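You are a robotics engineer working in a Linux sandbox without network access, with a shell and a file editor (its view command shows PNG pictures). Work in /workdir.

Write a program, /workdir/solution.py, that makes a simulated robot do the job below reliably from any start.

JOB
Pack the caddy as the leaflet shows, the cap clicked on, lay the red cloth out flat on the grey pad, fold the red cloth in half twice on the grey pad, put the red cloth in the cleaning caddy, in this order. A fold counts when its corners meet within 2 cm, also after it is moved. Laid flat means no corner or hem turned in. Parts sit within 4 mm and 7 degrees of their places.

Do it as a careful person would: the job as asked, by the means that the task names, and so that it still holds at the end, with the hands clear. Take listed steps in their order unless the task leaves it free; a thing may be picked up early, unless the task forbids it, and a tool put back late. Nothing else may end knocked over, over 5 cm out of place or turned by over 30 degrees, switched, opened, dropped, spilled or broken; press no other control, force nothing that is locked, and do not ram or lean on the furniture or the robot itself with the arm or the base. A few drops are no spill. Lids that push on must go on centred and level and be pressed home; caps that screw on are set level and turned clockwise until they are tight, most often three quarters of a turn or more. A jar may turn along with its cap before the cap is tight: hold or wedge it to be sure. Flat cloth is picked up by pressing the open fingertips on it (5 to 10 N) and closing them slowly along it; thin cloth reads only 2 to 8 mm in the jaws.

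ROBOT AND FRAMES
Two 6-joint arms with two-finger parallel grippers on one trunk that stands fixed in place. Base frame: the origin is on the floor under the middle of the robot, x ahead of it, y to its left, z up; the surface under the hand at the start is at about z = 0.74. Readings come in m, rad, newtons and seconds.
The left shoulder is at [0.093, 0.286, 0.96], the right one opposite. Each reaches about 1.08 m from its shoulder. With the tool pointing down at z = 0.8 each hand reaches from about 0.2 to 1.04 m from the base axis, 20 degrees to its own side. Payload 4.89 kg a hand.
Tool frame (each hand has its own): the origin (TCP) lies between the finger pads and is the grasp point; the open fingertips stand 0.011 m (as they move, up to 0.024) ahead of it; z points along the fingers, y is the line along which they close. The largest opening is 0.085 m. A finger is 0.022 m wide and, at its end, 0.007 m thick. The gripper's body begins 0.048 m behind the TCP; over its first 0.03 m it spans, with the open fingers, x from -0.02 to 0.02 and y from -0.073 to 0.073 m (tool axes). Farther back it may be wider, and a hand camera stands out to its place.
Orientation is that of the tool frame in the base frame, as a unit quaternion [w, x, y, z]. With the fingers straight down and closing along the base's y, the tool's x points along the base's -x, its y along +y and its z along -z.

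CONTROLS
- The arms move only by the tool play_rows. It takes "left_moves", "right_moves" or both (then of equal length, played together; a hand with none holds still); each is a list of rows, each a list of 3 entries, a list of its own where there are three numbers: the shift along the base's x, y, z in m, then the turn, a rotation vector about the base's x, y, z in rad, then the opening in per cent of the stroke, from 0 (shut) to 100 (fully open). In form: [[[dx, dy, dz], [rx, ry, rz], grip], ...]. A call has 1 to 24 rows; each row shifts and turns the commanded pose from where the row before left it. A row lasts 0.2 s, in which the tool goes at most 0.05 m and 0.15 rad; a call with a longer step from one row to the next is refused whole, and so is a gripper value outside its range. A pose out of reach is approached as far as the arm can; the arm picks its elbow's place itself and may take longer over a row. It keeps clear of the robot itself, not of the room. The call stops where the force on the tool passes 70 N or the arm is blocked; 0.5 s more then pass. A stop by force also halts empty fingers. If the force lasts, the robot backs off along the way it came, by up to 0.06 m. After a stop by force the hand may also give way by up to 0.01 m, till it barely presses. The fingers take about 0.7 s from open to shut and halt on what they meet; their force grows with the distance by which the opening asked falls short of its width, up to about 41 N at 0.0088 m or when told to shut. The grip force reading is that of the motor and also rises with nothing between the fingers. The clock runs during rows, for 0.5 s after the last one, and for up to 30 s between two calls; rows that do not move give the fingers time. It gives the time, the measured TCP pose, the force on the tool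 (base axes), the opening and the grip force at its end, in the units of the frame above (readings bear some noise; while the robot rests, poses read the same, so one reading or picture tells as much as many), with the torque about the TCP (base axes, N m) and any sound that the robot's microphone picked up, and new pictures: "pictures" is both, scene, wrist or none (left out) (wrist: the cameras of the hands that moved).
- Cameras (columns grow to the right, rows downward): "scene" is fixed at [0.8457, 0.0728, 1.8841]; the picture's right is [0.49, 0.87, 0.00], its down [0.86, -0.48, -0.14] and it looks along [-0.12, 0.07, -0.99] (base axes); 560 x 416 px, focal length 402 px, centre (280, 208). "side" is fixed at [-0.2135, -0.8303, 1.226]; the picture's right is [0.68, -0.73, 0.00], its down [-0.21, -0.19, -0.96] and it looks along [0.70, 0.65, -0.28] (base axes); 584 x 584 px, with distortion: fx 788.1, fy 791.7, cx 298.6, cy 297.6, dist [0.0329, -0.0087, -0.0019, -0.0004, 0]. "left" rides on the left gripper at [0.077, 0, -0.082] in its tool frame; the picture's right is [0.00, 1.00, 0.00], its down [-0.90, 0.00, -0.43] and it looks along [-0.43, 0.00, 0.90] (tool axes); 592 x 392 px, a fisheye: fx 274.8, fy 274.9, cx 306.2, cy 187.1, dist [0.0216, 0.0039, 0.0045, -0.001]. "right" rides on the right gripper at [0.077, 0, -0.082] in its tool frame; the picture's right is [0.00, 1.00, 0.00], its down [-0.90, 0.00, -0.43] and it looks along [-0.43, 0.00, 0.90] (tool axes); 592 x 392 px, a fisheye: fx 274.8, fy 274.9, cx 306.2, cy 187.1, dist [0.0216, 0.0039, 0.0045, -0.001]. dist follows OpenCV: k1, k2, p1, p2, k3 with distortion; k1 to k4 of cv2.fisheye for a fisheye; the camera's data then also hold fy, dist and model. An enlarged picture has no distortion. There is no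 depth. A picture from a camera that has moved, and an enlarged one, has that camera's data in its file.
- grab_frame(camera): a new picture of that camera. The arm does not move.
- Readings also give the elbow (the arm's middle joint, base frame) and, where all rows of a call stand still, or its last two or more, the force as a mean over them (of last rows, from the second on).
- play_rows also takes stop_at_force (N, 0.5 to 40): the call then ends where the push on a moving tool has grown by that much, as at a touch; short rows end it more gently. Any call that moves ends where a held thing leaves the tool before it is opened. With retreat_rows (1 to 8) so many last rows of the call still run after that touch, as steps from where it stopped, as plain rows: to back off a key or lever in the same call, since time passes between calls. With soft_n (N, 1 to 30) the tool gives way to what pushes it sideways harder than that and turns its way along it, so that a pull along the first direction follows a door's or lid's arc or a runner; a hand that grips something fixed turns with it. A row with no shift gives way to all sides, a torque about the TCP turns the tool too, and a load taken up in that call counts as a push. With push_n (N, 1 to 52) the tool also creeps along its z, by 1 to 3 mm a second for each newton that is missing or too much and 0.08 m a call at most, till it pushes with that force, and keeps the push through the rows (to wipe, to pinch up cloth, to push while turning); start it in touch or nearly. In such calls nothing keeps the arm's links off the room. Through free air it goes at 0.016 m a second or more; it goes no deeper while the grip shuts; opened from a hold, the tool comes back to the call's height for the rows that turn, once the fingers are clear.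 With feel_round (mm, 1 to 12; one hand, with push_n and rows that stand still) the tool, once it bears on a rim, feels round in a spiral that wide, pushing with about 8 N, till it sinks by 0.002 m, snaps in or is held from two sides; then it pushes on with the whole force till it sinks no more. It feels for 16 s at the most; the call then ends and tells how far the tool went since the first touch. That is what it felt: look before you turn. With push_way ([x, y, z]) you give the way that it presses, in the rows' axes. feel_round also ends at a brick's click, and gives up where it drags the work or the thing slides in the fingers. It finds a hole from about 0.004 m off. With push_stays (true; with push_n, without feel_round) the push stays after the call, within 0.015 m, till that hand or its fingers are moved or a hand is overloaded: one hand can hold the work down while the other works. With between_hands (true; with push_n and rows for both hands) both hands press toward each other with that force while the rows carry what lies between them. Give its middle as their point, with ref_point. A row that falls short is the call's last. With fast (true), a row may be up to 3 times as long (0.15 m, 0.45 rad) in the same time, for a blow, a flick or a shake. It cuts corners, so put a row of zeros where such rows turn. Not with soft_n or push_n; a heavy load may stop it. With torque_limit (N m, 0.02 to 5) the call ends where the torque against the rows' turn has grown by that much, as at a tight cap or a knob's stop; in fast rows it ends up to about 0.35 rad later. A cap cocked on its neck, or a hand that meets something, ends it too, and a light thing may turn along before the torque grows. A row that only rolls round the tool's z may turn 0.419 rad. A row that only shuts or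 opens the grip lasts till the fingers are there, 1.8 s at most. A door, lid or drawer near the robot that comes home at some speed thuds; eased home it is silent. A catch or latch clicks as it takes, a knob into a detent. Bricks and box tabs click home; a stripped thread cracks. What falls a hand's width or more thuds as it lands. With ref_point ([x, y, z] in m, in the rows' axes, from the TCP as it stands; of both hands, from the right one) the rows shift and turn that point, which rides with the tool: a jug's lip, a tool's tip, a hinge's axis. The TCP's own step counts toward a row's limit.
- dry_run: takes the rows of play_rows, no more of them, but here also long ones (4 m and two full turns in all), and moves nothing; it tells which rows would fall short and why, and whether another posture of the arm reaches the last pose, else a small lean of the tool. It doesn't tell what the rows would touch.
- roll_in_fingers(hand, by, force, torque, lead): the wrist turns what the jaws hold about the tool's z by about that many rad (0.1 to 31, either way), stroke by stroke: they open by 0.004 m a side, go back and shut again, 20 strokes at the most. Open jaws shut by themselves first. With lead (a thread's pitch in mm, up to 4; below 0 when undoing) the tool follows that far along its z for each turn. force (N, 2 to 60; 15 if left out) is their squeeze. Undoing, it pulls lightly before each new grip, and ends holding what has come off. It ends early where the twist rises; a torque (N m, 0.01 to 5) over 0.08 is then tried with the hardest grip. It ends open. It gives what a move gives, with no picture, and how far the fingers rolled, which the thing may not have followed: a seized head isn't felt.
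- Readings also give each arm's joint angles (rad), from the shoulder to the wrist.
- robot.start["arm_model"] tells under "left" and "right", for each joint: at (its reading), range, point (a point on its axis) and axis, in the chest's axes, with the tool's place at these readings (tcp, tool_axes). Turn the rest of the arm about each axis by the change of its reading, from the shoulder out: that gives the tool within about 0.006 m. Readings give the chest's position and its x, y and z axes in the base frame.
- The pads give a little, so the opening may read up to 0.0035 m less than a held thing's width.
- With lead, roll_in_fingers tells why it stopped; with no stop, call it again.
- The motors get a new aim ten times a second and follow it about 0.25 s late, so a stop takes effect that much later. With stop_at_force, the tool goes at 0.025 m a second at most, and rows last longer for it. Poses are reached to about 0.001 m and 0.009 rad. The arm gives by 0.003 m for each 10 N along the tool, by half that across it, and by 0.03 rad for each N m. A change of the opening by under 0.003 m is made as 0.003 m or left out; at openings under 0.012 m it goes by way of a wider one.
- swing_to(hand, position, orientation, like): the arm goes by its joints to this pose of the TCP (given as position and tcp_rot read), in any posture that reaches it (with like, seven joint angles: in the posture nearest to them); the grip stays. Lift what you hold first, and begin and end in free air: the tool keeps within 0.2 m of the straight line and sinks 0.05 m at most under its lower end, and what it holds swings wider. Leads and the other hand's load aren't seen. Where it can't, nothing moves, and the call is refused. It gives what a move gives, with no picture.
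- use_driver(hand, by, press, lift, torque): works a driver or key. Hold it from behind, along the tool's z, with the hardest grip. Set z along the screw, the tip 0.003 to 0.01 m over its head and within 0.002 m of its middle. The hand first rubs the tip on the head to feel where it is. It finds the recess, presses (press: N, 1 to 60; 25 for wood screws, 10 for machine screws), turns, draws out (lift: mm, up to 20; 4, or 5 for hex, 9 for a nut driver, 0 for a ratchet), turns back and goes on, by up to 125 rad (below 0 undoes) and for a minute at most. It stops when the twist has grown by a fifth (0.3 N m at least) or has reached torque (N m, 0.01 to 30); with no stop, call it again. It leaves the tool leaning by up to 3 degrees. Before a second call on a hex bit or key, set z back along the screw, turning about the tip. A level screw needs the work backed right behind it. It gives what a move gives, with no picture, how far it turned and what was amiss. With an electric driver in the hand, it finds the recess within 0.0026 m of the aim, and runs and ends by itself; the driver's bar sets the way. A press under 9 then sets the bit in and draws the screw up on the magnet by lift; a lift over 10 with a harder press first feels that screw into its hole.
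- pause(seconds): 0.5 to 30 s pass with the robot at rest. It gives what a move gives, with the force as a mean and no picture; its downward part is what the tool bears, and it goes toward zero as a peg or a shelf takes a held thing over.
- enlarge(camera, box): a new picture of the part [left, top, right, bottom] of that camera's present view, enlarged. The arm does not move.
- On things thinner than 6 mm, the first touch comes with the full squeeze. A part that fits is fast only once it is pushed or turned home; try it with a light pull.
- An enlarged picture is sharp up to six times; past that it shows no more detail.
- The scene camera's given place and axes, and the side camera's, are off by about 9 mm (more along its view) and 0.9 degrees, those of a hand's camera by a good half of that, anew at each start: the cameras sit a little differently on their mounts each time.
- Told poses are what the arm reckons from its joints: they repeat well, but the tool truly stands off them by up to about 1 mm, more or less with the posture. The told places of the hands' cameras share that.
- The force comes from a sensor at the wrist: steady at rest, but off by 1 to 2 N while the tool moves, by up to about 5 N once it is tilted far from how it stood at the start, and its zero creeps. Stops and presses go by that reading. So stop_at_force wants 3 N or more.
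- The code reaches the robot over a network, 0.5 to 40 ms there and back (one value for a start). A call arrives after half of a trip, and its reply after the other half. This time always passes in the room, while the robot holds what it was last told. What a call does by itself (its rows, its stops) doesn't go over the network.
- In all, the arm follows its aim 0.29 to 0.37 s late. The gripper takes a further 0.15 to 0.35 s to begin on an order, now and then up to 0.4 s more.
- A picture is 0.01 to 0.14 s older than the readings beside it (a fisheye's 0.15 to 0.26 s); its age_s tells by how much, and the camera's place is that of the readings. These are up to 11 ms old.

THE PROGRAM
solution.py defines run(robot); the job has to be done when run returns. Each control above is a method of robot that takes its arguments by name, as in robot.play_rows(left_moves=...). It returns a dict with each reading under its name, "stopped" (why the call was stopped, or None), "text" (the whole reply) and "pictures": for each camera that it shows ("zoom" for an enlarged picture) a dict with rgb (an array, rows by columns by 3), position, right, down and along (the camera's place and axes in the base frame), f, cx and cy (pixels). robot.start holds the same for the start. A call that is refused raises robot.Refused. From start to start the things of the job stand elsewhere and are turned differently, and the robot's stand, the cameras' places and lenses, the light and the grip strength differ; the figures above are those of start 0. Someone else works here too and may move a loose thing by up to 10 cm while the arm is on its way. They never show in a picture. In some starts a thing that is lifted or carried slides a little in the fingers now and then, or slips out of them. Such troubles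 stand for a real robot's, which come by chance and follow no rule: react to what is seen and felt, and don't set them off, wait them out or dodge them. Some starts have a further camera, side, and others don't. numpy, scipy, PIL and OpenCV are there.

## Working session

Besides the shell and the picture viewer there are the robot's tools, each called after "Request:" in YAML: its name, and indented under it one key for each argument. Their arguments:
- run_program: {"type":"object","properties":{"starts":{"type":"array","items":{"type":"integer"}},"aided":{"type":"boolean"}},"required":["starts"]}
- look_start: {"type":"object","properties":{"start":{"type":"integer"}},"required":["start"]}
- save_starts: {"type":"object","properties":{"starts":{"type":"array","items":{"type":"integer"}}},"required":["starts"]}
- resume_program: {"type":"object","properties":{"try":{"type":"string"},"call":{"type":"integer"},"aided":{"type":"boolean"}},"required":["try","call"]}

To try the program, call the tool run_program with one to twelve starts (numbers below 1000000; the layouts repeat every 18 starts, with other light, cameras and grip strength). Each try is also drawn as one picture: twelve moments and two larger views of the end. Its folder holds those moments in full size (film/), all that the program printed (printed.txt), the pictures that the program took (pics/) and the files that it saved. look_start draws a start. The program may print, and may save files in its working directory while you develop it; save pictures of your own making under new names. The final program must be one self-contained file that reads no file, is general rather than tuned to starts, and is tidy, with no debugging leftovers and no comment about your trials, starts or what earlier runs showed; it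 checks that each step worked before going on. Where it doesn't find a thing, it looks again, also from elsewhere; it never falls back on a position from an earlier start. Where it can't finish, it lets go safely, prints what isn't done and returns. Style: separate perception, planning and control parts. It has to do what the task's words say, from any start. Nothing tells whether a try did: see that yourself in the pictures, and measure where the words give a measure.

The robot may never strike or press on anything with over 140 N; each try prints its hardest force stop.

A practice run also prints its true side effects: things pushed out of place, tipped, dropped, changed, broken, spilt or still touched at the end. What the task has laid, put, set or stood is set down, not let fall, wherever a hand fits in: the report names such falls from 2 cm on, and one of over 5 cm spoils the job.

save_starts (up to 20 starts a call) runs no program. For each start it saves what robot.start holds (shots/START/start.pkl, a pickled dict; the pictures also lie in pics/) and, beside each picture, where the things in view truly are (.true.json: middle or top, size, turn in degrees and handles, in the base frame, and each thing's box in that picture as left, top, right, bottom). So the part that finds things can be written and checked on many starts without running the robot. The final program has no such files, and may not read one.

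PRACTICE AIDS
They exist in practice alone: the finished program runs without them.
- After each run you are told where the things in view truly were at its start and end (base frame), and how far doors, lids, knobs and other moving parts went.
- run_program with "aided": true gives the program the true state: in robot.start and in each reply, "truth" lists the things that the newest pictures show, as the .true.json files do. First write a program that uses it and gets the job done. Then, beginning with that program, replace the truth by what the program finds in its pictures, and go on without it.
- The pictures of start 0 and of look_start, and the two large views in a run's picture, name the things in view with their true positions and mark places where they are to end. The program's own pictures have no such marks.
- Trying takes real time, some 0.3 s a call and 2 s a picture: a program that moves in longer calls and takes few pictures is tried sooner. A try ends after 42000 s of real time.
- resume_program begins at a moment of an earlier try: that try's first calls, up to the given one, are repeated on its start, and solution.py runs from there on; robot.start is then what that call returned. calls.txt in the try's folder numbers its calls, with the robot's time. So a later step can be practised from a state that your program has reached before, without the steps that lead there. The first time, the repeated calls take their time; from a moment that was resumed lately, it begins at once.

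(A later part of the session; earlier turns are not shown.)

```bash
cd /workdir/dev; cat src/75_pack.py src/57_grasps.py
```

```text
# ======================================================================================
# Control: packing the caddy
# ======================================================================================

CAP_DEPTH = 0.026


class Packer:
    """Takes each part to its seat."""

    def __init__(self, rig, room, survey):
        self.rig, self.room, self.survey = rig, room, survey
        self.sighted = None

    def pack(self, part):
        """Moves the part till it is seen to sit in its place."""
        room, planner = self.room, PartPlanner(part, self.rig.arms, self.room)
        troubled, near = False, room.pad.p
        for _ in range(16):
            try:
                if troubled:
                    self.free_hands()
                    room.loose.pop(part, None)
                    troubled = False
                if self.advance(part, planner, near):
                    room.packed.add(part)
                    del room.loose[part]
                    return
            except Trouble as trouble:
                log("TROUBLE", trouble)  #D
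                print("Trying again, as %s." % trouble)
                troubled = True
                near = next((self.rig.pose(hand).p for hand in HANDS if not self.rig.parked(hand)), near)
        raise Hopeless("the %s does not get into its place" % part.name)

    def advance(self, part, planner, near):
        """Takes the part one move nearer to its seat; tells whether it sat there already."""
        room = self.room
        if part not in room.loose:
            self.survey.find(part, near)
        if self.in_seat(part) and self.finish(part):
            return True
        if part is CAP and not self.survey.cap_known:
            self.survey.check_cap()
        transfer = planner.first_transfer(room.loose[part])
        if transfer: log(part.name, transfer.hand, transfer.source.p, transfer.target.p, round(transfer.cost, 1), transfer.grasp.width, transfer.grasp.depth)  #D
        if transfer is None:
            self.rake(part, *planner.raking(room.loose[part]))
        elif self.pick(part, transfer):
            self.deliver(part, transfer)
        return False

    def in_seat(self, part, proud=0.025):
        """Whether the part stands in its place, at most this much too high."""
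        pose, seat = self.room.loose[part], self.room.seat(part)
        return (np.linalg.norm((pose.p - seat.p)[:2]) < 0.007 and pose.p[2] - seat.p[2] < proud
                and part.offset(pose, seat)[1] < 0.14)

    def finish(self, part):
        """Presses the cap on, or a part home that stands proud; tells whether it then sits well."""
        if part is CAP or not self.in_seat(part, 0.004):
            self.press(part, (20.0, 35.0, 50.0) if part is CAP else (8.0,))
            self.room.loose.pop(part)
            self.survey.check_seat(part)
            if part not in self.room.loose:
                raise Trouble("the %s has left its place" % part.name)
        return self.in_seat(part, 0.005)

    def rake(self, part, hand, tool, way):
        """Sets the shut fingertips on the part and draws it along."""
        rig = self.rig
        log("  RAKE", hand, tool.p, way)  #D
        rig.park(other_hand(hand))
        rig.travel(hand, tool.raised(0.06), 0.0)
        rig.move({hand: tool.raised(0.025)}, step=0.01, stop_at_force=4.0)
        rig.move({hand: tool.raised(-0.004)}, step=0.002, stop_at_force=4.0)
        rig.move({hand: rig.pose(hand).shifted(RAKE * way)}, step=0.004, stop_at_force=12.0)
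        rig.move({hand: rig.arms[hand].drawn_in(rig.pose(hand).raised(0.06))})
        del self.room.loose[part]

    def pick(self, part, transfer):
        """Takes the part up, unless it turns out to be elsewhere."""
        rig, hand, grasp, source = self.rig, transfer.hand, transfer.grasp, transfer.source
        rig.park(other_hand(hand))
        for high in (True, False):
            ready = backed_off(source @ grasp.tool, STAND_OFF)
            if high:
                lowest = placed_balls(ready, STROKE)[:, 2].min()
                ready = rig.arms[hand].drawn_in(ready.raised(max(self.room.table + 0.16 - lowest, 0.03)))
            rig.travel(hand, ready, grasp.opening)
            source = part.nearest_twin(self.survey.check_loose(hand, part), source)
            shift, twist = part.offset(source, transfer.source)
            if shift > 0.012 or twist > 0.2:
                return False
        tool = source @ grasp.tool
        rig.move({hand: backed_off(tool, STAND_OFF - 0.01)})
        if rig.move({hand: tool}, step=0.005, stop_at_force=8.0):
            raise Trouble("the fingers met something on their way to the %s" % part.name)
        del self.room.loose[part]
        rig.grip({hand: grasp.closing})
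        held = rig.pose(hand).inverse() @ source
        rig.loads[hand] = (part, grasp.tool.inverse().shifted((held.p - grasp.tool.inverse().p) * [1, 0, 1]))
        log("  held", part.name, off(rig, part, rig.pose(hand) @ rig.loads[hand][1]))  #D
        self.check_grip(hand, grasp)
        self.sighted = self.survey.in_hand(hand) if part is BRUSH else None
        rig.move({hand: rig.pose(hand).raised(0.045)}, step=0.015)
        self.check_grip(hand, grasp)
        return True

    def holding(self, hand):
        return self.rig.squeeze(hand) > 3.0 and self.rig.gap(hand) > self.rig.asked[hand] + 0.0008

    def check_grip(self, hand, grasp):
        if not self.holding(hand) or self.rig.gap(hand) > grasp.width + 0.003:
            part, self.rig.loads[hand] = self.rig.loads[hand][0], None
            raise Trouble("the fingers do not hold the %s" % part.name)

    def follow_pivot(self, hand):
        """Notes how a long part has swung in the fingers since it was last sighted there."""
        sighted = self.sighted and self.survey.in_hand(hand)
        if sighted:
            part, held = self.rig.loads[hand]
            self.rig.loads[hand], self.sighted = (part, sighted @ self.sighted.inverse() @ held), sighted
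            log("  pivot: tip moved", (1000 * (self.rig.pose(hand).R @ (self.rig.loads[hand][1].apply([0, 0, -0.067]) - held.apply([0, 0, -0.067])))).round(1))  #D

    def carrying(self, hand, pose):
        """The tool's pose that puts the held part at this pose."""
        return pose @ self.rig.loads[hand][1].inverse()

    def deliver(self, part, transfer):
        """Puts the held part where the transfer ends."""
        if np.linalg.norm(transfer.target.p - self.room.seat(part).p) > 0.03:
            self.set_down(transfer.hand, transfer.target, transfer.grasp.opening)
        else:
            self.insert(transfer.hand, part, transfer)
            self.release(transfer.hand, transfer.grasp.width + 0.014)
            self.survey.check_seat(part)

    def set_down(self, hand, target, opening):
        rig = self.rig
        tool = self.carrying(hand, target)
        rig.travel(hand, tool.raised(SLIDE + 0.015))
        if not rig.move({hand: tool.raised(0.005)}, step=0.004, stop_at_force=4.0):
            rig.move({hand: tool.raised(-0.006)}, step=0.0015, stop_at_force=3.0)
        part = rig.loads[hand][0]
        self.room.loose[part], self.survey.views[part] = target, []
        self.release(hand, opening)

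    def release(self, hand, opening):
        rig = self.rig
        rig.grip({hand: opening})
        rig.loads[hand] = None
        rig.move({hand: rig.arms[hand].drawn_in(backed_off(rig.pose(hand), STAND_OFF))}, step=0.02)

    def insert(self, hand, part, transfer):
        rig, room = self.rig, self.room
        depth = CAP_DEPTH if part is CAP else Caddy.SOCKET_DEPTH

        def seated():
            return self.carrying(hand, part.nearest_twin(room.seat(part), transfer.target))

        for _ in range(2):
            for _ in range(3):
                rig.travel(hand, seated().raised(depth + SLIDE + 0.005))
                self.check_grip(hand, transfer.grasp)
                if self.survey.check_caddy(hand, room.seat(part).raised(depth).p) < 0.01:
                    break
            self.follow_pivot(hand)
            if self.lower(hand, seated(), depth, 0.004 if part is CAP else 0.018):
                return
            rig.move({hand: rig.pose(hand).raised(SLIDE)}, step=0.01)
        raise Trouble("the %s does not go into its place" % part.name)

    def lower(self, hand, seated, depth, least):
        """Lowers the held part by touch, as it may have slid down; tells if it went in by least or more."""
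        rig = self.rig

        def height():
            return rig.pose(hand).p[2] - seated.p[2]

        rig.move({hand: seated.raised(depth + SLIDE)}, step=0.01)
        touched = (rig.move({hand: seated.raised(depth + 0.005)}, step=0.004, stop_at_force=4.0)
                   or rig.move({hand: seated.raised(depth - 0.008)}, step=0.0015, stop_at_force=4.0))
        rim = max(height(), depth)
        log("  lowered", touched, round(1000 * height(), 1))  #D
        if touched and not rig.heard("snap"):
            rig.grip({hand: rig.asked[hand]}, rows=2, push_n=9.0, feel_round=3.0, push_way=[0, 0, -1])
        if rig.heard("snap"):
            return True
        if height() > rim - 0.0015:
            return False
        rig.move({hand: rig.pose(hand).raised(0.006 - height())}, step=0.004, stop_at_force=12.0)
        if rig.heard("snap"):
            return True
        rig.move({hand: rig.pose(hand).raised(-0.004 - height())}, step=0.0015, stop_at_force=8.0)
        log("  down", round(1000 * height(), 1))  #D
        return not touched or rig.heard("snap") or height() < rim - least

    def press(self, part, forces):
        """Presses a part home with the shut fingertips, harder and harder until it clicks."""
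        rig, room = self.rig, self.room

        def on_top():
            top = room.seat(part).raised(part.size[2] / 2 + finger_reach(0.0)).p
            return Pose(top, tool_axes(rig.arms["right"].outward(top)))

        rig.park("left")
        rig.travel("right", on_top().raised(0.06), 0.0)
        self.survey.check_caddy("right", room.seat(part).p)
        rig.move({"right": on_top().raised(0.035)}, step=0.02)
        if not rig.move({"right": on_top().raised(0.008)}, step=0.004, stop_at_force=4.0):
            rig.move({"right": on_top().raised(-0.005)}, step=0.002, stop_at_force=4.0)
        for force in forces:
            rig.grip({"right": 0.0}, rows=6, push_n=force)
            if rig.heard("snap", "click"):
                break
        rig.move({"right": on_top().raised(0.06)}, step=0.02)

    def free_hands(self):
        """Sets a held part down on the pad, and backs the hands away from where they worked."""
        rig = self.rig
        for hand in HANDS:
            if rig.loads[hand] and self.holding(hand):
                part, held = rig.loads[hand]
                grasp = Grasp(held.inverse(), rig.gap(hand) + 0.005, 0.0, 0.019)
                place = PartPlanner(part, rig.arms, self.room).resting_place(hand, grasp)
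                self.set_down(hand, place, grasp.opening)
            elif not rig.parked(hand):
                self.release(hand, min(rig.gap(hand) + 0.015, STROKE))
# ======================================================================================
# Planning: grasps, and the moves that take a part to its seat
# ======================================================================================

STAND_OFF, RAKE = 0.07, 0.05
CAMERA_AXIS = unit([-0.43, 0.0, 0.9])


def backed_off(tool, distance):
    return tool.shifted(-distance * tool.R[:, 2])


class Grasp:
    """Where the tool is in a part's frame; depth is how far the fingertips pass the grip point."""

    def __init__(self, tool, width, squeeze, depth):
        self.tool, self.width, self.depth = tool, width, depth
        self.opening, self.closing = min(width + 0.02, STROKE), width - squeeze
        side, tip = width / 2 + 0.007, finger_reach(width)
        self.fingertips = np.array(brick((-0.011, 0.011), (-side, side), (tip,)))

    @classmethod
    def all_of(cls, part):
        grasps, shape = [], Boxes(part.boxes(Pose(np.zeros(3))))
        for point, axis, width, squeeze in part.grips:
            for angle, depth in itertools.product(np.radians(np.arange(0, 360, 10)),
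                                                  (0.019, 0.013, 0.008, 0.003, -0.001)):
                along = turn(angle * np.array(axis)) @ -UP
                tool = Pose(np.array(point) - along * (finger_reach(width) - depth),
                            np.column_stack([np.cross(axis, along), axis, along]))
                grasp = cls(tool, width, squeeze, depth)
                if shape.gap(placed_balls(tool, grasp.opening)) > 0.003:
                    grasps.append(grasp)
        return grasps


class Transfer:
    """One hand takes a part from one pose to another; each is the twin that the grasp refers to."""

    def __init__(self, hand, grasp, source, target, cost):
        self.hand, self.grasp, self.source, self.target, self.cost = hand, grasp, source, target, cost


class PartPlanner:
    """Finds the hands and grasps that take one part to its seat, by way of the pad if need be."""

    def __init__(self, part, arms, room):
        self.part, self.arms, self.room = part, arms, room
        self.grasps = Grasp.all_of(part)

    def cost(self, arm, grasp, tool, hard, soft):
        """How awkward it is to hold the part with the tool at this pose; None where it cannot be."""
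        if tool.R[2, 2] > -0.3 or abs(tool.R[2, 1]) > (0.14 if self.part.round else 0.35) or not arm.reaches(tool):
            return None
        spare, roll, _ = arm.posture(tool)
        if abs(roll) > arm.roll_limit - 0.25:
            return None
        tips = tool.apply(grasp.fingertips)
        ground = (tips[:, 2] - self.room.level_at(tips)).min()
        if ground < 0.0015 or not (arm.reaches(backed_off(tool, STAND_OFF), 0.008)
                                   and arm.reaches(tool.raised(0.072), 0.006)):
            return None
        balls = arm.balls(tool, grasp.opening)
        body = balls[(balls[:, :3] - tool.p) @ tool.R[:, 2] < -0.02]
        swept = np.vstack([balls, placed_balls(backed_off(tool, 0.035), grasp.opening),
                           placed_balls(backed_off(tool, STAND_OFF), grasp.opening)])
        free = min(hard.gap(swept), (body[:, 2] - body[:, 3]).min() - self.room.pad.p[2])
        if free < 0.003:
            return None
        slant = math.acos(-tool.R[2] @ CAMERA_AXIS)
        return (0.5 * math.acos(-tool.R[2, 2]) ** 2 + 0.25 * slant ** 2 + 0.03 * roll ** 2
                + 60 * max(0.02 - free, 0) + 30 * max(0.035 - spare, 0)
                + 10 * np.clip(0.01 - soft.gap(swept), 0, 0.04)
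                + 30 * (0.019 - grasp.depth) + 60 * max(0.004 - ground, 0) + 3 * abs(tool.R[2, 1]))

    def holds(self, pose):
        """For each hand and grasp that can hold the part at this pose: the cost and the best twin."""
        hard = Boxes(self.room.boxes(without=self.part, cloth=False))
        soft = Boxes([self.room.heap] if self.room.heap else [])
        options = {}
        for hand, arm in self.arms.items():
            if np.linalg.norm(pose.p - arm.base) > 1.16:
                continue
            for twin in (Pose(pose.p, pose.R @ t) for t in self.part.twins):
                for grasp in self.grasps:
                    cost = self.cost(arm, grasp, twin @ grasp.tool, hard, soft)
                    if cost is not None and cost < options.get((hand, grasp), (np.inf,))[0]:
                        options[hand, grasp] = (cost, twin)
        return options

    def relay_point(self):
        """A free place on the pad that both hands reach."""
        boxes = Boxes(self.room.boxes(without=self.part))
        points = self.room.pad.apply(brick(np.arange(-0.06, 0.11, 0.02), np.arange(-0.1, 0.11, 0.02), (0,)))
        farthest = np.max([np.linalg.norm(points - arm.base, axis=1) for arm in self.arms.values()], axis=0)
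        return points[np.argmin(farthest - 3 * np.minimum(boxes.distances(points + 0.02 * UP), 0.11))]

    def first_transfer(self, pose):
        """The first move of the cheapest sequence from this pose to the seat; None if there is none."""
        places = [pose, self.room.seat(self.part)]
        options = [self.holds(p) for p in places]
        if not options[0]:
            return None
        point = self.relay_point()
        for number, rest in enumerate([None] + self.part.rests[:2]):
            if rest is not None:
                alike = self.part.round and rest[2, 2] > 0.9
                stops = [self.part.resting(turn(UP * yaw) @ rest, point, point[2])
                         for yaw in ([0.0] if alike else np.radians(np.arange(0, 360, 30)))]
                options += [self.holds(stop) for stop in stops]
            transfer, total = self.cheapest(options)
            if transfer and (number or total < 4.5):
                return transfer
        return None

    @staticmethod
    def cheapest(options):
        """Shortest way from the first place to the second: its first move, and its cost."""
        def link(a, b):
            key = min(a.keys() & b.keys(), key=lambda k: a[k][0] + b[k][0], default=None)
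            return key and Transfer(*key, a[key][1], b[key][1], 2.0 + a[key][0] + b[key][0])

        queue, done, order = [(0.0, 0, 0, None)], set(), itertools.count(1)
        while queue:
            total, _, place, first = heapq.heappop(queue)
            if place == 1:
                return first, total
            if place not in done:
                done.add(place)
                for other in set(range(len(options))) - done:
                    move = link(options[place], options[other])
                    if move:
                        heapq.heappush(queue, (total + move.cost, next(order), other, first or move))
        return None, np.inf

    def raking(self, pose):
        """A hand, and the poses between which its shut fingertips draw the part out of a tight place."""
        part, room = self.part, self.room
        hard, balls = Boxes(room.boxes(without=part, cloth=False)), part.balls_at(pose)
        middle = np.linalg.norm((balls[:, :3] - pose.p)[:, :2], axis=1) < 0.016
        top, home = (balls[middle, 2] + balls[middle, 3]).max(), bearing(room.pad.p - pose.p)
        rolls = part.round and abs(pose.R[2, 2]) < 0.5

        def awkward(way):
            free = hard.gap(part.balls_at(pose.shifted(RAKE * way)))
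            return abs(wrap(bearing(way) - home)) + 2 * rolls * abs(way @ pose.R[:, 2]) - 40 * min(free, 0.025)

        ways = sorted(map(heading, home + np.arange(-2.0, 2.1, 0.25)), key=awkward)
        for way, lean, hand in itertools.product(ways[:8], np.arange(0.0, 1.1, 0.15), HANDS):
            point, arm = at_height(pose.p, top - 0.004), self.arms[hand]
            if rolls:
                across = way - (way @ pose.R[:, 2]) * pose.R[:, 2]
                point += -0.35 * part.size[0] * across - 0.2 * part.size[0] * UP
            R = tool_axes(arm.outward(point), lean)
            tool = Pose(point - finger_reach(0.0) * R[:, 2], R)
            stages = [tool.raised(0.06), tool, tool.shifted(RAKE * way)]
            if all(arm.reaches(q, 0.006) and hard.gap(arm.balls(q, 0.0)) > 0.0 for q in stages):
                return hand, tool, way
        raise Trouble("no hand can take the %s where it is" % part.name)

    def resting_place(self, hand, grasp):
        """Where on the pad this hand can set the part down, as it holds it."""
        point, options = self.relay_point(), []
        hard = Boxes(self.room.boxes(without=self.part, cloth=False))
        for (number, rest), twin, yaw in itertools.product(
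                enumerate(self.part.rests), self.part.twins, np.radians(np.arange(0, 360, 30))):
            pose = self.part.resting(turn(UP * yaw) @ rest @ twin, point, point[2] + 0.002)
            cost = self.cost(self.arms[hand], grasp, pose @ grasp.tool, hard, Boxes([]))
            if cost is not None:
                options.append((cost + number, pose.raised(-0.002)))
        if not options:
            raise Trouble("there is no place to set the %s down" % self.part.name)
        return min(options, key=lambda option: option[0])[1]
```

```bash
cd /workdir/dev; cat src/35_parts.py src/50_kin.py src/55_room.py
```

```text
# ======================================================================================
# Perception: the loose parts
# ======================================================================================

# The doubt about a part's pose: on a level top, propped on something, and between the fingers.
RESTING = (0.01, 0.01, 0.0, 0.0, 0.0, 0.3)
PROPPED = (0.01, 0.01, 0.01, 0.25, 0.25, 0.25)
GRIPPED = (0.004, 0.001, 0.004, 0.01, 0.1, 0.01)
WIDE_REACHES = (0.015, 0.008, 0.004, 0.002)


def lathe(*profile):
    """Corners of a solid of revolution about z, from pairs of radius and height."""
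    angles = np.arange(32) * math.pi / 16
    return [[r * math.cos(a), r * math.sin(a), z] for r, z in profile for a in angles]


class Piece:
    """A convex piece of a part, of one colour; joined names the faces that others cover."""

    def __init__(self, corners, colour, tint=None, joined=(), label=(1.0, 1.0)):
        hull = ConvexHull(corners)
        self.corners, self.colour, self.tint, self.label = hull.points, colour, tint, label
        self.faces = hull.equations
        self.planes = np.unique(hull.equations.round(7), axis=0)
        self.bare = ~(self.faces[:, :3] @ np.reshape(joined, (-1, 3)).T > 0.999).any(1)
        self.face, slot = np.divmod(np.arange(3 * len(self.faces)), 3)
        self.neighbour = hull.neighbors[self.face, slot]
        self.apex, self.a, self.b = (hull.points[hull.simplices[self.face, (slot + k) % 3]]
                                     for k in range(3))

    def entry(self, eye, rays):
        """How far each ray runs from the eye to this piece; infinity where it misses."""
        height = self.planes[:, :3] @ eye + self.planes[:, 3]
        slope = rays @ self.planes[:, :3].T
        slope[np.abs(slope) < 1e-9] = 1e-9
        reach = -height / slope
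        enters = np.where(slope < 0, reach, 0.0).max(1)
        return np.where(enters < np.where(slope > 0, reach, np.inf).min(1), enters, np.inf)

    def outline(self, eye):
        """Edges round the faces that show from the eye."""
        shown = self.bare & (self.faces[:, :3] @ eye + self.faces[:, 3] > 0)
        rim = np.flatnonzero(shown[self.face] & ~shown[self.neighbour])
        lengths = np.linalg.norm(self.b[rim] - self.a[rim], axis=1)
        counts = np.ceil(lengths / 0.003).astype(int)
        share = np.concatenate([[]] + [(np.arange(n) + 0.5) / n for n in counts])[:, None]
        a, b, apex = (np.repeat(v[rim], counts, axis=0) for v in (self.a, self.b, self.apex))
        along = (b - a) / np.repeat(lengths, counts)[:, None]
        out = (a - apex) - along * ((a - apex) * along).sum(1, keepdims=True)
        points = a + share * (b - a)
        edges = Edges(points, along, out / np.linalg.norm(out, axis=1, keepdims=True), self.tint)
        return edges.only(~self.labelled(points))

    def labelled(self, points):
        return (points[:, 2] > self.label[0]) & (points[:, 2] < self.label[1])


class Part:
    """A loose part; its frame lies in its middle, and z points up when it is in its place.

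    rests lists the part's axes that can point up as it lies or stands, the wanted one first;
    grips lists (point, closing axis, width, squeeze) for the fingers; twins lists the turns that
    leave it as it is, or is None for a round part. It is known by the colour of its first piece."""

    def __init__(self, name, pieces, rests, grips, twins):
        self.name, self.pieces, self.grips = name, pieces, grips
        self.round = twins is None
        self.twins = [turn(UP * k * math.pi / 12) for k in range(24)] if self.round else twins
        self.corners = np.vstack([p.corners for p in pieces])
        self.size = np.ptp(self.corners, axis=0)
        self.rests = [turn(unit(np.cross(up, UP) + [1e-9, 0, 0]) * math.acos(up[2])) for up in rests]
        self.key = pieces[0].colour
        grid = np.stack(np.meshgrid(*[np.linspace(-s / 2 + 0.006, s / 2 - 0.006, max(2, int(s / 0.011)))
                                      for s in self.size]), -1).reshape(-1, 3)
        depth = np.max([-(grid @ p.planes[:, :3].T + p.planes[:, 3]).max(1) for p in pieces], axis=0)
        self.balls = np.column_stack([grid, np.full(len(grid), 0.007)])[depth > -0.003]

    def resting(self, R, point, level):
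        """The pose in which the part, turned by R, rests on this level over the point."""
        return Pose(at_height(point, level - (self.corners @ R[2]).min()), R)

    def boxes(self, pose):
        return [Box(pose @ Pose((p.corners.min(0) + p.corners.max(0)) / 2),
                    np.ptp(p.corners, axis=0), self.round) for p in self.pieces]

    def nearest_twin(self, pose, like):
        """The pose that looks like the first and is turned most like the second."""
        if self.round:
            tilt = np.cross(like.R[:, 2], pose.R[:, 2])
            angle = math.atan2(np.linalg.norm(tilt), like.R[:, 2] @ pose.R[:, 2])
            return Pose(pose.p, turn(unit(tilt + 1e-9 * like.R[:, 0]) * angle) @ like.R)
        return Pose(pose.p, max((pose.R @ t for t in self.twins),
                                key=lambda R: np.trace(R.T @ like.R)))

    def offset(self, pose, other):
        """How far (m, rad) the part is from one pose to the other."""
        return (np.linalg.norm(pose.p - other.p),
                np.linalg.norm(turn_between(self.nearest_twin(pose, other).R, other.R)))

    def balls_at(self, pose):
        return np.column_stack([pose.apply(self.balls[:, :3]), self.balls[:, 3]])

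    def first_hits(self, eye, rays):
        """The piece that each ray meets first (-1 for none), and how far away."""
        reach = np.array([p.entry(eye, rays) for p in self.pieces])
        return np.where(np.isfinite(reach.min(0)), reach.argmin(0), -1), reach.min(0)

    def edges(self, eye):
        edges = Edges()
        for piece in self.pieces:
            if piece.tint is None:
                continue
            outline = piece.outline(eye)
            if not len(outline.points):
                continue
            away = outline.points - eye
            distance = np.linalg.norm(away, axis=1)
            rays = away / distance[:, None]
            _, reach = self.first_hits(eye, rays)
            aside = np.cross(rays, outline.along)
            aside *= (np.sign((aside * outline.outward).sum(1))
                      / (np.linalg.norm(aside, axis=1) + 1e-9))[:, None]
            behind, _ = self.first_hits(eye, away + 0.0015 * aside)
            alike = np.array([p.colour == piece.colour for p in self.pieces] + [False])[behind]
            edges += outline.only((reach > distance - 0.001) & ~alike)
        return edges


BOTTLE = Part("mister bottle",
              [Piece(lathe((0.021, -0.063), (0.021, 0.0242), (0.0177, 0.0298), (0.012, 0.0366)),
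                     "blue", BLUISH, [UP], label=(-0.033, 0.018)),
               Piece(lathe((0.011, 0.0366), (0.011, 0.0488)), "white", WHITISH, [-UP]),
               Piece(lathe((0.0067, 0.0488), (0.0067, 0.063)), "white", WHITISH, [-UP])],
              [(0, 0, 1), (1, 0, 0)], [((0, 0, 0.012), (0, 1, 0), 0.042, 0.008)], None)
CAP = Part("mister cap", [Piece(lathe((0.0145, -0.016), (0.0145, 0.016)), "white", WHITISH)],
           [(0, 0, 1), (1, 0, 0)], [((0, 0, 0.002), (0, 1, 0), 0.029, 0.006)], None)
ERASER_LAYERS = [brick(span, (-0.0225, 0.0225), (-0.0425, 0.0425))
                 for span in ((0.0082, 0.0123), (-0.0082, 0.0082), (-0.0123, -0.0082))]
ERASER_CORE = Piece(ERASER_LAYERS[1], "yellow", YELLOWISH, [(1, 0, 0), (-1, 0, 0)])
ERASER = Part("felt eraser", [ERASER_CORE, Piece(ERASER_LAYERS[0], "dark"), Piece(ERASER_LAYERS[2], "dark")],
              [(0, 0, 1), (0, 1, 0), (1, 0, 0)],
              [((0, 0, 0.026), (1, 0, 0), 0.025, 0.014), ((0, 0, 0.026), (0, 1, 0), 0.045, 0.02)],
              [np.diag(d) for d in ((1, 1, 1), (-1, -1, 1), (1, -1, -1), (-1, 1, -1))])
# Seen from above, an eraser that lies flat shows nothing but felt.
FELT = Part(ERASER.name, [Piece(ERASER_LAYERS[0], "dark", DARK, [(-1, 0, 0)]), ERASER_CORE,
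                          Piece(ERASER_LAYERS[2], "dark")], [(1, 0, 0)], ERASER.grips, ERASER.twins)
BRUSH = Part("dusting brush",
             [Piece(brick((-0.008, 0.008), (-0.008, 0.008), (-0.0675, 0.0115)), "red", REDDISH, [UP]),
              Piece(brick((-0.019, 0.019), (-0.008, 0.008), (0.0115, 0.031)), "grey"),
              Piece(brick((-0.018, 0.018), (-0.007, 0.007), (0.031, 0.0685)), "wood", WOODEN, [-UP])],
             [(0, 1, 0), (1, 0, 0)],
             [((0, 0, 0.02), (1, 0, 0), 0.038, 0.008), ((0, 0, 0.02), (0, 1, 0), 0.016, 0.008)],
             [np.diag(d) for d in ((1, 1, 1), (-1, -1, 1))])
PARTS = (BOTTLE, CAP, ERASER, BRUSH)


class Patch:
    """A sparse grid of a view's pixels round a point, against which poses of a part are scored."""

    def __init__(self, view, point, radius, count=44):
        half = radius / view.pixel_size(point)
        steps = np.linspace(-half, half, count)
        grid = np.round(view.project(point) + np.stack(np.meshgrid(steps, steps), -1)).astype(int)
        self.shape, self.view = grid.shape[:2], view
        self.pixels = np.clip(grid.reshape(-1, 2), 0, view.lens.size - 1)
        self.rays = view.rays(grid.reshape(-1, 2))
        self.seen = view.shows(view.pose.p + self.rays * np.linalg.norm(point - view.pose.p))

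    def mask(self, colour):
        return getattr(self.view.colours, colour)[self.pixels[:, 1], self.pixels[:, 0]] & self.seen

    def paint(self, part, pose):
        """For each pixel, the piece of the part that should show there; -1 for none, -2 for a label."""
        eye, rays = pose.inverse().apply(self.view.pose.p), self.rays @ pose.R
        pieces, reach = part.first_hits(eye, rays)
        first = np.flatnonzero(pieces == 0)
        pieces[first[part.pieces[0].labelled(eye + rays[first] * reach[first, None])]] = -2
        return pieces

    def likeness(self, part, pose):
        """0 to 1: how well the colours bear out the part at this pose."""
        pieces = self.paint(part, pose)
        shown = (pieces >= 0) & self.seen
        key = self.mask(part.key)
        if ((pieces == 0) & self.seen).sum() < 4:
            return 0.0
        near = ndimage.binary_dilation((pieces != -1).reshape(self.shape), iterations=4).ravel()
        stray = (key & near & (pieces == -1)).sum()
        right = sum((self.mask("grey" if p.colour in ("white", "dark") else p.colour)
                     & (pieces == i)).sum() for i, p in enumerate(part.pieces))
        own = (key & (pieces == 0)).sum() / (((pieces == 0) & self.seen).sum() + stray)
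        in_view = min(1.0, 3.0 * shown.sum() / (pieces >= 0).sum())
        return in_view * (0.5 * own + 0.5 * right / (shown.sum() + stray))


def colour_blobs(view, colour, outline):
    """Middles (pixels) of the patches of one colour that lie over the table, largest first."""
    least, bridge = {"white": (0.015, 0.0), "red": (0.009, 0.0), "blue": (0.004, 0.05),
                     "yellow": (0.003, 0.004), "dark": (0.02, 0.0)}[colour]
    level = TABLE_HEIGHT + 0.02
    pixel = view.pixel_size(view.on_level(view.lens.size / 2.0, level))
    mask = getattr(view.colours, colour).astype(np.uint8)
    mask = cv2.morphologyEx(mask, cv2.MORPH_OPEN, np.ones((max(2, int(least / pixel)),) * 2))
    labels, count = ndimage.label(cv2.dilate(mask, np.ones((1 + int(bridge / pixel),) * 2)))
    blobs = []
    for index, window in enumerate(ndimage.find_objects(labels), 1):
        rows, columns = np.nonzero((labels[window] == index) & (mask[window] > 0))
        middle = np.array([columns.mean() + window[1].start, rows.mean() + window[0].start])
        point = view.on_level(middle, level)
        area = len(rows) * view.pixel_size(point) ** 2
        if 1.2e-4 < area < 8e-3 and view.shows([point])[0] and within(outline, point, 0.02):
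            blobs.append((area, middle))
    return [middle for _, middle in sorted(blobs, key=lambda b: -b[0])]


def refine_part(part, pose, views, doubt=RESTING, reaches=(0.01, 0.005, 0.0025, 0.0015)):
    """The pose near this one that fits the views best, and a score for it (0 to 1)."""
    fitted, share = fit_pose(part, pose, views, doubt, reaches)
    patches = [Patch(view, fitted.p, 0.6 * part.size.max() + 0.012) for view in views]
    fits = [(fitted, 0.6 * max(patch.likeness(part, fitted) for patch in patches) + 0.4 * share)]
    if part is ERASER and abs(pose.R[2, 0]) > 0.7:
        felt_up = pose.R if pose.R[2, 0] > 0 else pose.R * [-1, -1, 1]
        fits.append(refine_part(FELT, Pose(pose.p, felt_up), views, doubt, reaches))
    return max(fits, key=lambda fit: fit[1])


def spot_part(part, view, outline, level_at, doubt=RESTING):
    """The pose of the part, near a resting one, that fits the view best, and its score (0 to 1)."""
    best = (None, 0.0)
    for middle in colour_blobs(view, part.key, outline)[:8]:
        guesses = []
        for number, rest in enumerate(part.rests):
            anchor = view.on_level(middle, part.resting(rest, UP, TABLE_HEIGHT).p[2])
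            level = level_at(anchor)
            patch = Patch(view, anchor, part.size.max() * (0.9 if part is BRUSH else 0.75) + 0.01, 36)
            half_turn = part in (ERASER, FELT, CAP)
            yaws = [0.0] if part.round and not number else np.arange(0, 6.28 / (1 + half_turn), 0.3927)
            for yaw in yaws:
                pose = part.resting(turn(UP * yaw) @ rest, anchor, level)
                drawn = patch.pixels[patch.paint(part, pose) == 0]
                if len(drawn):
                    pose = pose.shifted(view.on_level(middle, pose.p[2])
                                        - view.on_level(drawn.mean(0), pose.p[2]))
                    guesses.append((patch.likeness(part, pose) - 0.04 * number, number, pose))
        for likeness, number, pose in sorted(guesses, key=lambda g: -g[0])[:5]:
            if likeness > 0.3:
                pose, score = refine_part(part, pose, [view], doubt)
                if within(outline, pose.p):
                    best = max(best, (pose, score - 0.04 * number), key=lambda b: b[1])
        if best[1] > 0.8:
            break
    return best


def hollowness(view, cap):
    """How much darker the middle of the cap's end that faces the camera is than that end's rim."""
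    end = np.array([0.0, 0.0, math.copysign(0.016, cap.R[:, 2] @ (view.pose.p - cap.p))])
    rim, *inner = (view.sample(view.project(cap.apply(Edges.ring(end, r, BRIGHT).points))[None],
                               view.colours.level) for r in (0.0128, 0.008, 0.004))
    return math.log(np.median(rim) / np.percentile(inner, 20))
# ======================================================================================
# Planning: what the arms reach and what they would touch
# ======================================================================================

def finger_reach(gap):
    """How far the fingertips stand ahead of the TCP at this opening."""
    return 0.024 - 0.013 * (min(gap, STROKE) / STROKE) ** 2.4


@functools.lru_cache(maxsize=64)
def hand_balls(gap):
    """Balls (x, y, z, radius) that fill the gripper and its camera, in tool axes."""
    tip, side = finger_reach(gap), gap / 2
    balls = [(0.0, 0.0, z, 0.041) for z in (-0.095, -0.13, -0.17, -0.21, -0.25)]
    balls += [(0.084, 0.0, -0.095, 0.024), (0.055, 0.0, -0.11, 0.014), (-0.04, 0.0, -0.085, 0.02),
              (0.0, 0.0, -0.068, 0.022)]
    for y in (1, -1):
        for x in (0.006, -0.006):
            balls += [(x, y * (side + 0.004), tip - back, 0.005) for back in (0.005, 0.014)]
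        balls += [(0.0, y * (side + 0.007), tip - 0.03, 0.012),
                  (0.0, y * (side + 0.014), tip - 0.05, 0.017),
                  (0.0, y * (0.034 + side * 0.5), -0.055, 0.02),
                  (0.0, y * 0.048, -0.08, 0.022)]
    return np.array(balls)


def placed_balls(tool, gap):
    balls = hand_balls(round(gap, 3))
    return np.column_stack([tool.apply(balls[:, :3]), balls[:, 3]])


def ball_gap(a, b):
    """The least free distance between two sets of balls."""
    if not len(a) or not len(b):
        return 1.0
    return float((cdist(a[:, :3], b[:, :3]) - a[:, 3:] - b[:, 3]).min())


class ArmModel:
    """Closed-form posture of one arm for a tool pose, with the elbow up."""

    def __init__(self, model, chest):
        point, axis = np.array(model["point"]), np.array(model["axis"])
        across = unit(axis[1])
        in_plane = np.eye(3) - np.outer(across, across)
        self.base = chest + point[0]
        self.offset = (point[5] - point[0]) @ across
        self.upper = np.linalg.norm(in_plane @ (point[3] - point[1]))
        self.fore = np.linalg.norm(in_plane @ (point[4] - point[3]))
        self.link = abs((point[6] - point[5]) @ unit(axis[5]))
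        self.hand = abs((np.array(model["tcp"]) - point[5]) @ unit(axis[6]))
        self.pitch_limit, self.roll_limit = model["range"][4][1], model["range"][6][1]

    def wrist(self, pose):
        """The wrist's place, its link's direction, the axis across the arm, the forearm's end."""
        ax, ay, az = pose.R[:, 2]
        wrist = pose.p - self.hand * pose.R[:, 2] - self.base
        radius = max(math.hypot(wrist[0], wrist[1]), abs(self.offset) + 1e-3)
        swing = bearing(wrist) - math.asin(self.offset / radius)
        cx, cy = -math.sin(swing), math.cos(swing)
        link = np.array([-az * cy, az * cx, ax * cy - ay * cx])
        across = np.array([cx, cy, 0.0])
        return wrist, link, across, wrist - self.link * unit(link) - self.offset * across

    def posture(self, pose):
        """Spare length of the arm (m), roll of the wrist, its bend off the singular pose."""
        _, link, _, joint = self.wrist(pose)
        roll = math.atan2(link @ pose.R[:, 1], -link @ pose.R[:, 0])
        return self.upper + self.fore - np.linalg.norm(joint), roll, np.linalg.norm(link)

    def roll(self, pose):
        return self.posture(pose)[1]

    def pitch(self, pose):
        """The reading of the joint at the forearm's end."""
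        _, link, across, joint = self.wrist(pose)
        out, span = np.cross(across, UP), np.linalg.norm(joint)
        droop = math.acos(min((span ** 2 + self.fore ** 2 - self.upper ** 2) / (2 * span * self.fore), 1.0))
        return math.pi / 2 + math.atan2(link[2], link @ out) - math.atan2(joint[2], joint @ out) + droop

    def reaches(self, pose, spare=0.012):
        left, roll, bend = self.posture(pose)
        return (spare < left < 0.55 and abs(roll) < self.roll_limit - 0.05 and bend > 0.35
                and (left < 0.1 or self.pitch(pose) < self.pitch_limit - 2 * spare))

    def balls(self, pose, gap):
        """Balls that fill the hand, the wrist and the arm."""
        wrist, link, across, joint = self.wrist(pose)
        link = unit(link)
        span = min(np.linalg.norm(joint), self.upper + self.fore - 1e-6)
        along = (span ** 2 + self.upper ** 2 - self.fore ** 2) / (2 * span)
        elbow = unit(joint) * along + np.cross(unit(joint), across) * math.sqrt(
            max(self.upper ** 2 - along ** 2, 0.0))
        inward = self.offset * across
        bend = wrist - self.link * link
        links = ((wrist, bend - 0.02 * link, 0.042, 4), (bend, joint - 0.15 * inward, 0.042, 5),
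                 (joint, elbow, 0.045, 9), (elbow, elbow + inward * 1.1, 0.062, 4),
                 (elbow + inward, inward, 0.06, 7))
        parts = [np.column_stack([np.linspace(a, b, n) + self.base, np.full(n, r)])
                 for a, b, r, n in links]
        return np.vstack([placed_balls(pose, gap)] + parts)

    def rolled(self, point, along, roll):
        """The pose at this point, with the fingers along this direction and the wrist at this roll."""
        link = unit(self.wrist(Pose(point, np.column_stack([along] * 3)))[1])
        x = -math.cos(roll) * link - math.sin(roll) * np.cross(along, link)
        return Pose(point, np.column_stack([x, np.cross(along, x), along]))

    def drawn_in(self, pose, least=0.0):
        """The pose, shifted toward the arm's base by that much or as far as it takes to reach it."""
        spare, roll, _ = self.posture(pose)
        if spare > 0.006 and not least:
            return pose
        inward = unit(at_height(self.base - pose.p, 0.0))
        for shift in np.arange(least, 0.5, 0.01):
            near = self.rolled(pose.p + shift * inward, pose.R[:, 2], roll)
            if self.posture(near)[0] > 0.006:
                break
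        return near

    def outward(self, point):
        """The heading in which the hand points when the arm stretches to this point."""
        away = np.asarray(point)[:2] - self.base[:2]
        return bearing(away) - 0.5 * math.asin(self.offset / np.linalg.norm(away))
SLIDE = 0.03


class Room:
    """What stands where, as far as it is known."""

    SEATS = {part: Pose(socket + UP * (middle - Caddy.SOCKET_DEPTH), turn(UP * math.pi / 2))
             for part, socket, middle in ((BOTTLE, Caddy.ROUND_SOCKET, 0.063),
                                          (CAP, Caddy.ROUND_SOCKET, 0.116),
                                          (ERASER, Caddy.WIDE_SOCKET, 0.0425),
                                          (BRUSH, Caddy.SMALL_SOCKET, 0.0675))}

    def __init__(self):
        self.pad = self.caddy = self.leaflet = self.heap = self.outline = None
        self.brink = 0.5  # how far before the pad's middle the table ends
        self.loose = {}
        self.packed = set()

    @property
    def table(self):
        return self.pad.p[2] - Pad.THICKNESS

    def slab(self, top):
        """A box for the table, from its near edge on and up to this height over the pad."""
        return Box(self.pad @ Pose([1.0 - self.brink, 0.0, top - 0.4]), (2.0, 4.0, 0.8))

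    def seat(self, part):
        return self.caddy @ self.SEATS[part]

    def level_at(self, points):
        """Height of the table, the pad or the caddy under the points."""
        level = np.where((np.abs(self.pad.inverse().apply(points)[..., :2]) < Pad.SIDE / 2).all(-1),
                         self.pad.p[2], self.table)
        if self.caddy is None:
            return level
        local = self.caddy.inverse().apply(points)[..., :2]
        floor = np.where(local[..., 0] > Caddy.SIZE[0] / 2 - Caddy.BLOCK, Caddy.HEIGHT, Caddy.FLOOR)
        return np.where((np.abs(local) < np.array(Caddy.SIZE) / 2).all(-1), self.table + floor, level)

    def part_boxes(self, without=None):
        poses = {**self.loose, **{part: self.seat(part) for part in self.packed}}
        return [box for part, pose in poses.items() if part is not without
                for box in part.boxes(pose)]

    def boxes(self, without=None, cloth=True):
        """All that stands up from the table."""
        return (self.part_boxes(without) + ([] if self.caddy is None else Caddy.boxes(self.caddy))
                + [box for box in (self.leaflet, self.heap if cloth else None) if box is not None])


def glide(arm, a, b):
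    """Close poses from a to b, along which the wrist stays inside its range."""
    tilt = np.cross(a.R[:, 2], b.R[:, 2])
    tilt = unit(tilt) * math.atan2(np.linalg.norm(tilt), a.R[:, 2] @ b.R[:, 2])
    first, last = arm.roll(a), arm.roll(b)

    def between(count):
        return [arm.rolled(a.p + t * (b.p - a.p), turn(t * tilt) @ a.R[:, 2], first + t * (last - first))
                for t in np.arange(count + 1) / count]

    rough = between(8)
    swing = max(np.linalg.norm(turn_between(p.R, q.R)) for p, q in zip(rough, rough[1:])) * 8
    return between(max(1, math.ceil(np.linalg.norm(b.p - a.p) / 0.038), math.ceil(swing / 0.125)))[1:]


def plan_route(arm, start, goal, gap, room, other_arm, load=None):
    """A path from start to goal that keeps clear and low; load is (part, its pose in the tool)."""
    boxes = Boxes(room.boxes(without=load and load[0]) + [room.slab(0.0)])

    def clearance(pose):
        balls = arm.balls(pose, gap)
        if load:
            balls = np.vstack([balls, load[0].balls_at((pose @ load[1]).raised(-SLIDE / 2))])
        return min(boxes.gap(balls), ball_gap(balls, other_arm) - 0.01)

    def lifted(pose, height):
        return arm.drawn_in(Pose(at_height(pose.p, height), pose.R))

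    def least_height(pose, margin):
        return next((z for z in np.arange(pose.p[2], 1.3, 0.015)
                     if clearance(lifted(pose, z)) > margin), np.inf)

    def route(track, margin):
        """The track, raised over what is in its way."""
        needs = [min(margin, at_start + 0.25 * np.linalg.norm(q.p - start.p),
                     at_goal + 0.25 * np.linalg.norm(q.p - goal.p)) for q in track]
        heights = np.array([least_height(q, need) for q, need in zip(track, needs)])
        if not np.isfinite(heights).all():
            return None
        bumps = np.where(heights > [q.p[2] for q in track], heights, 0.0)
        apart = np.abs(np.subtract.outer(*[np.arange(len(track))] * 2))
        heights = np.maximum(heights, (bumps - 0.025 * np.maximum(apart - 1, 0)).max(1))
        path = [start] + [lifted(q, z) for q, z in zip(track, heights)] + [goal]
        needs = [at_start] + needs + [at_goal]
        for a, b, need in zip(path, path[1:], np.minimum(needs[:-1], needs[1:])):
            if not arm.reaches(b, 0.003) or clearance(a.toward(b, 0.5)) < min(need, 0.012) - 0.002:
                return None
        return [b for a, b in zip(path, path[1:])
                if np.linalg.norm(b.p - a.p) + np.abs(b.R - a.R).max() > 1e-4] or [goal]

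    at_start, at_goal = clearance(start) - 0.002, clearance(goal) - 0.002
    direct = [start] + glide(arm, start, goal)
    hubs = [arm.drawn_in(direct[len(direct) // 2], inward) for inward in (0.12, 0.25, -0.16)]
    tracks = [direct] + [[start] + glide(arm, start, hub) + glide(arm, hub, goal) for hub in hubs]
    for margin in (0.028, 0.012):
        routes = []
        for track in tracks:
            routes += filter(None, [route(track, margin)])
            if routes and not load:
                break
        if routes:
            return min(routes, key=lambda r: sum(q.p[2] - room.table for q in r))
    raise Trouble("no free way for the hand")


def plan_look(arm, mount, target, distance, room, yaws=(0.0, 0.6, -0.6, 1.2, -1.2), leans=None):
    """A pose from which the hand's camera looks at the target from this far; None if there is none."""
    boxes = Boxes(room.boxes())
    for lean in np.arange(-0.2, 0.9, 0.1) if leans is None else leans:
        for yaw in yaws:
            R = tool_axes(arm.outward(target) + yaw, lean)
            pose = Pose(target - R @ (distance * mount.R[:, 2] + mount.p), R)
            if arm.reaches(pose, 0.02) and boxes.gap(arm.balls(pose, STROKE)) > 0.035:
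                return pose
    return None
```

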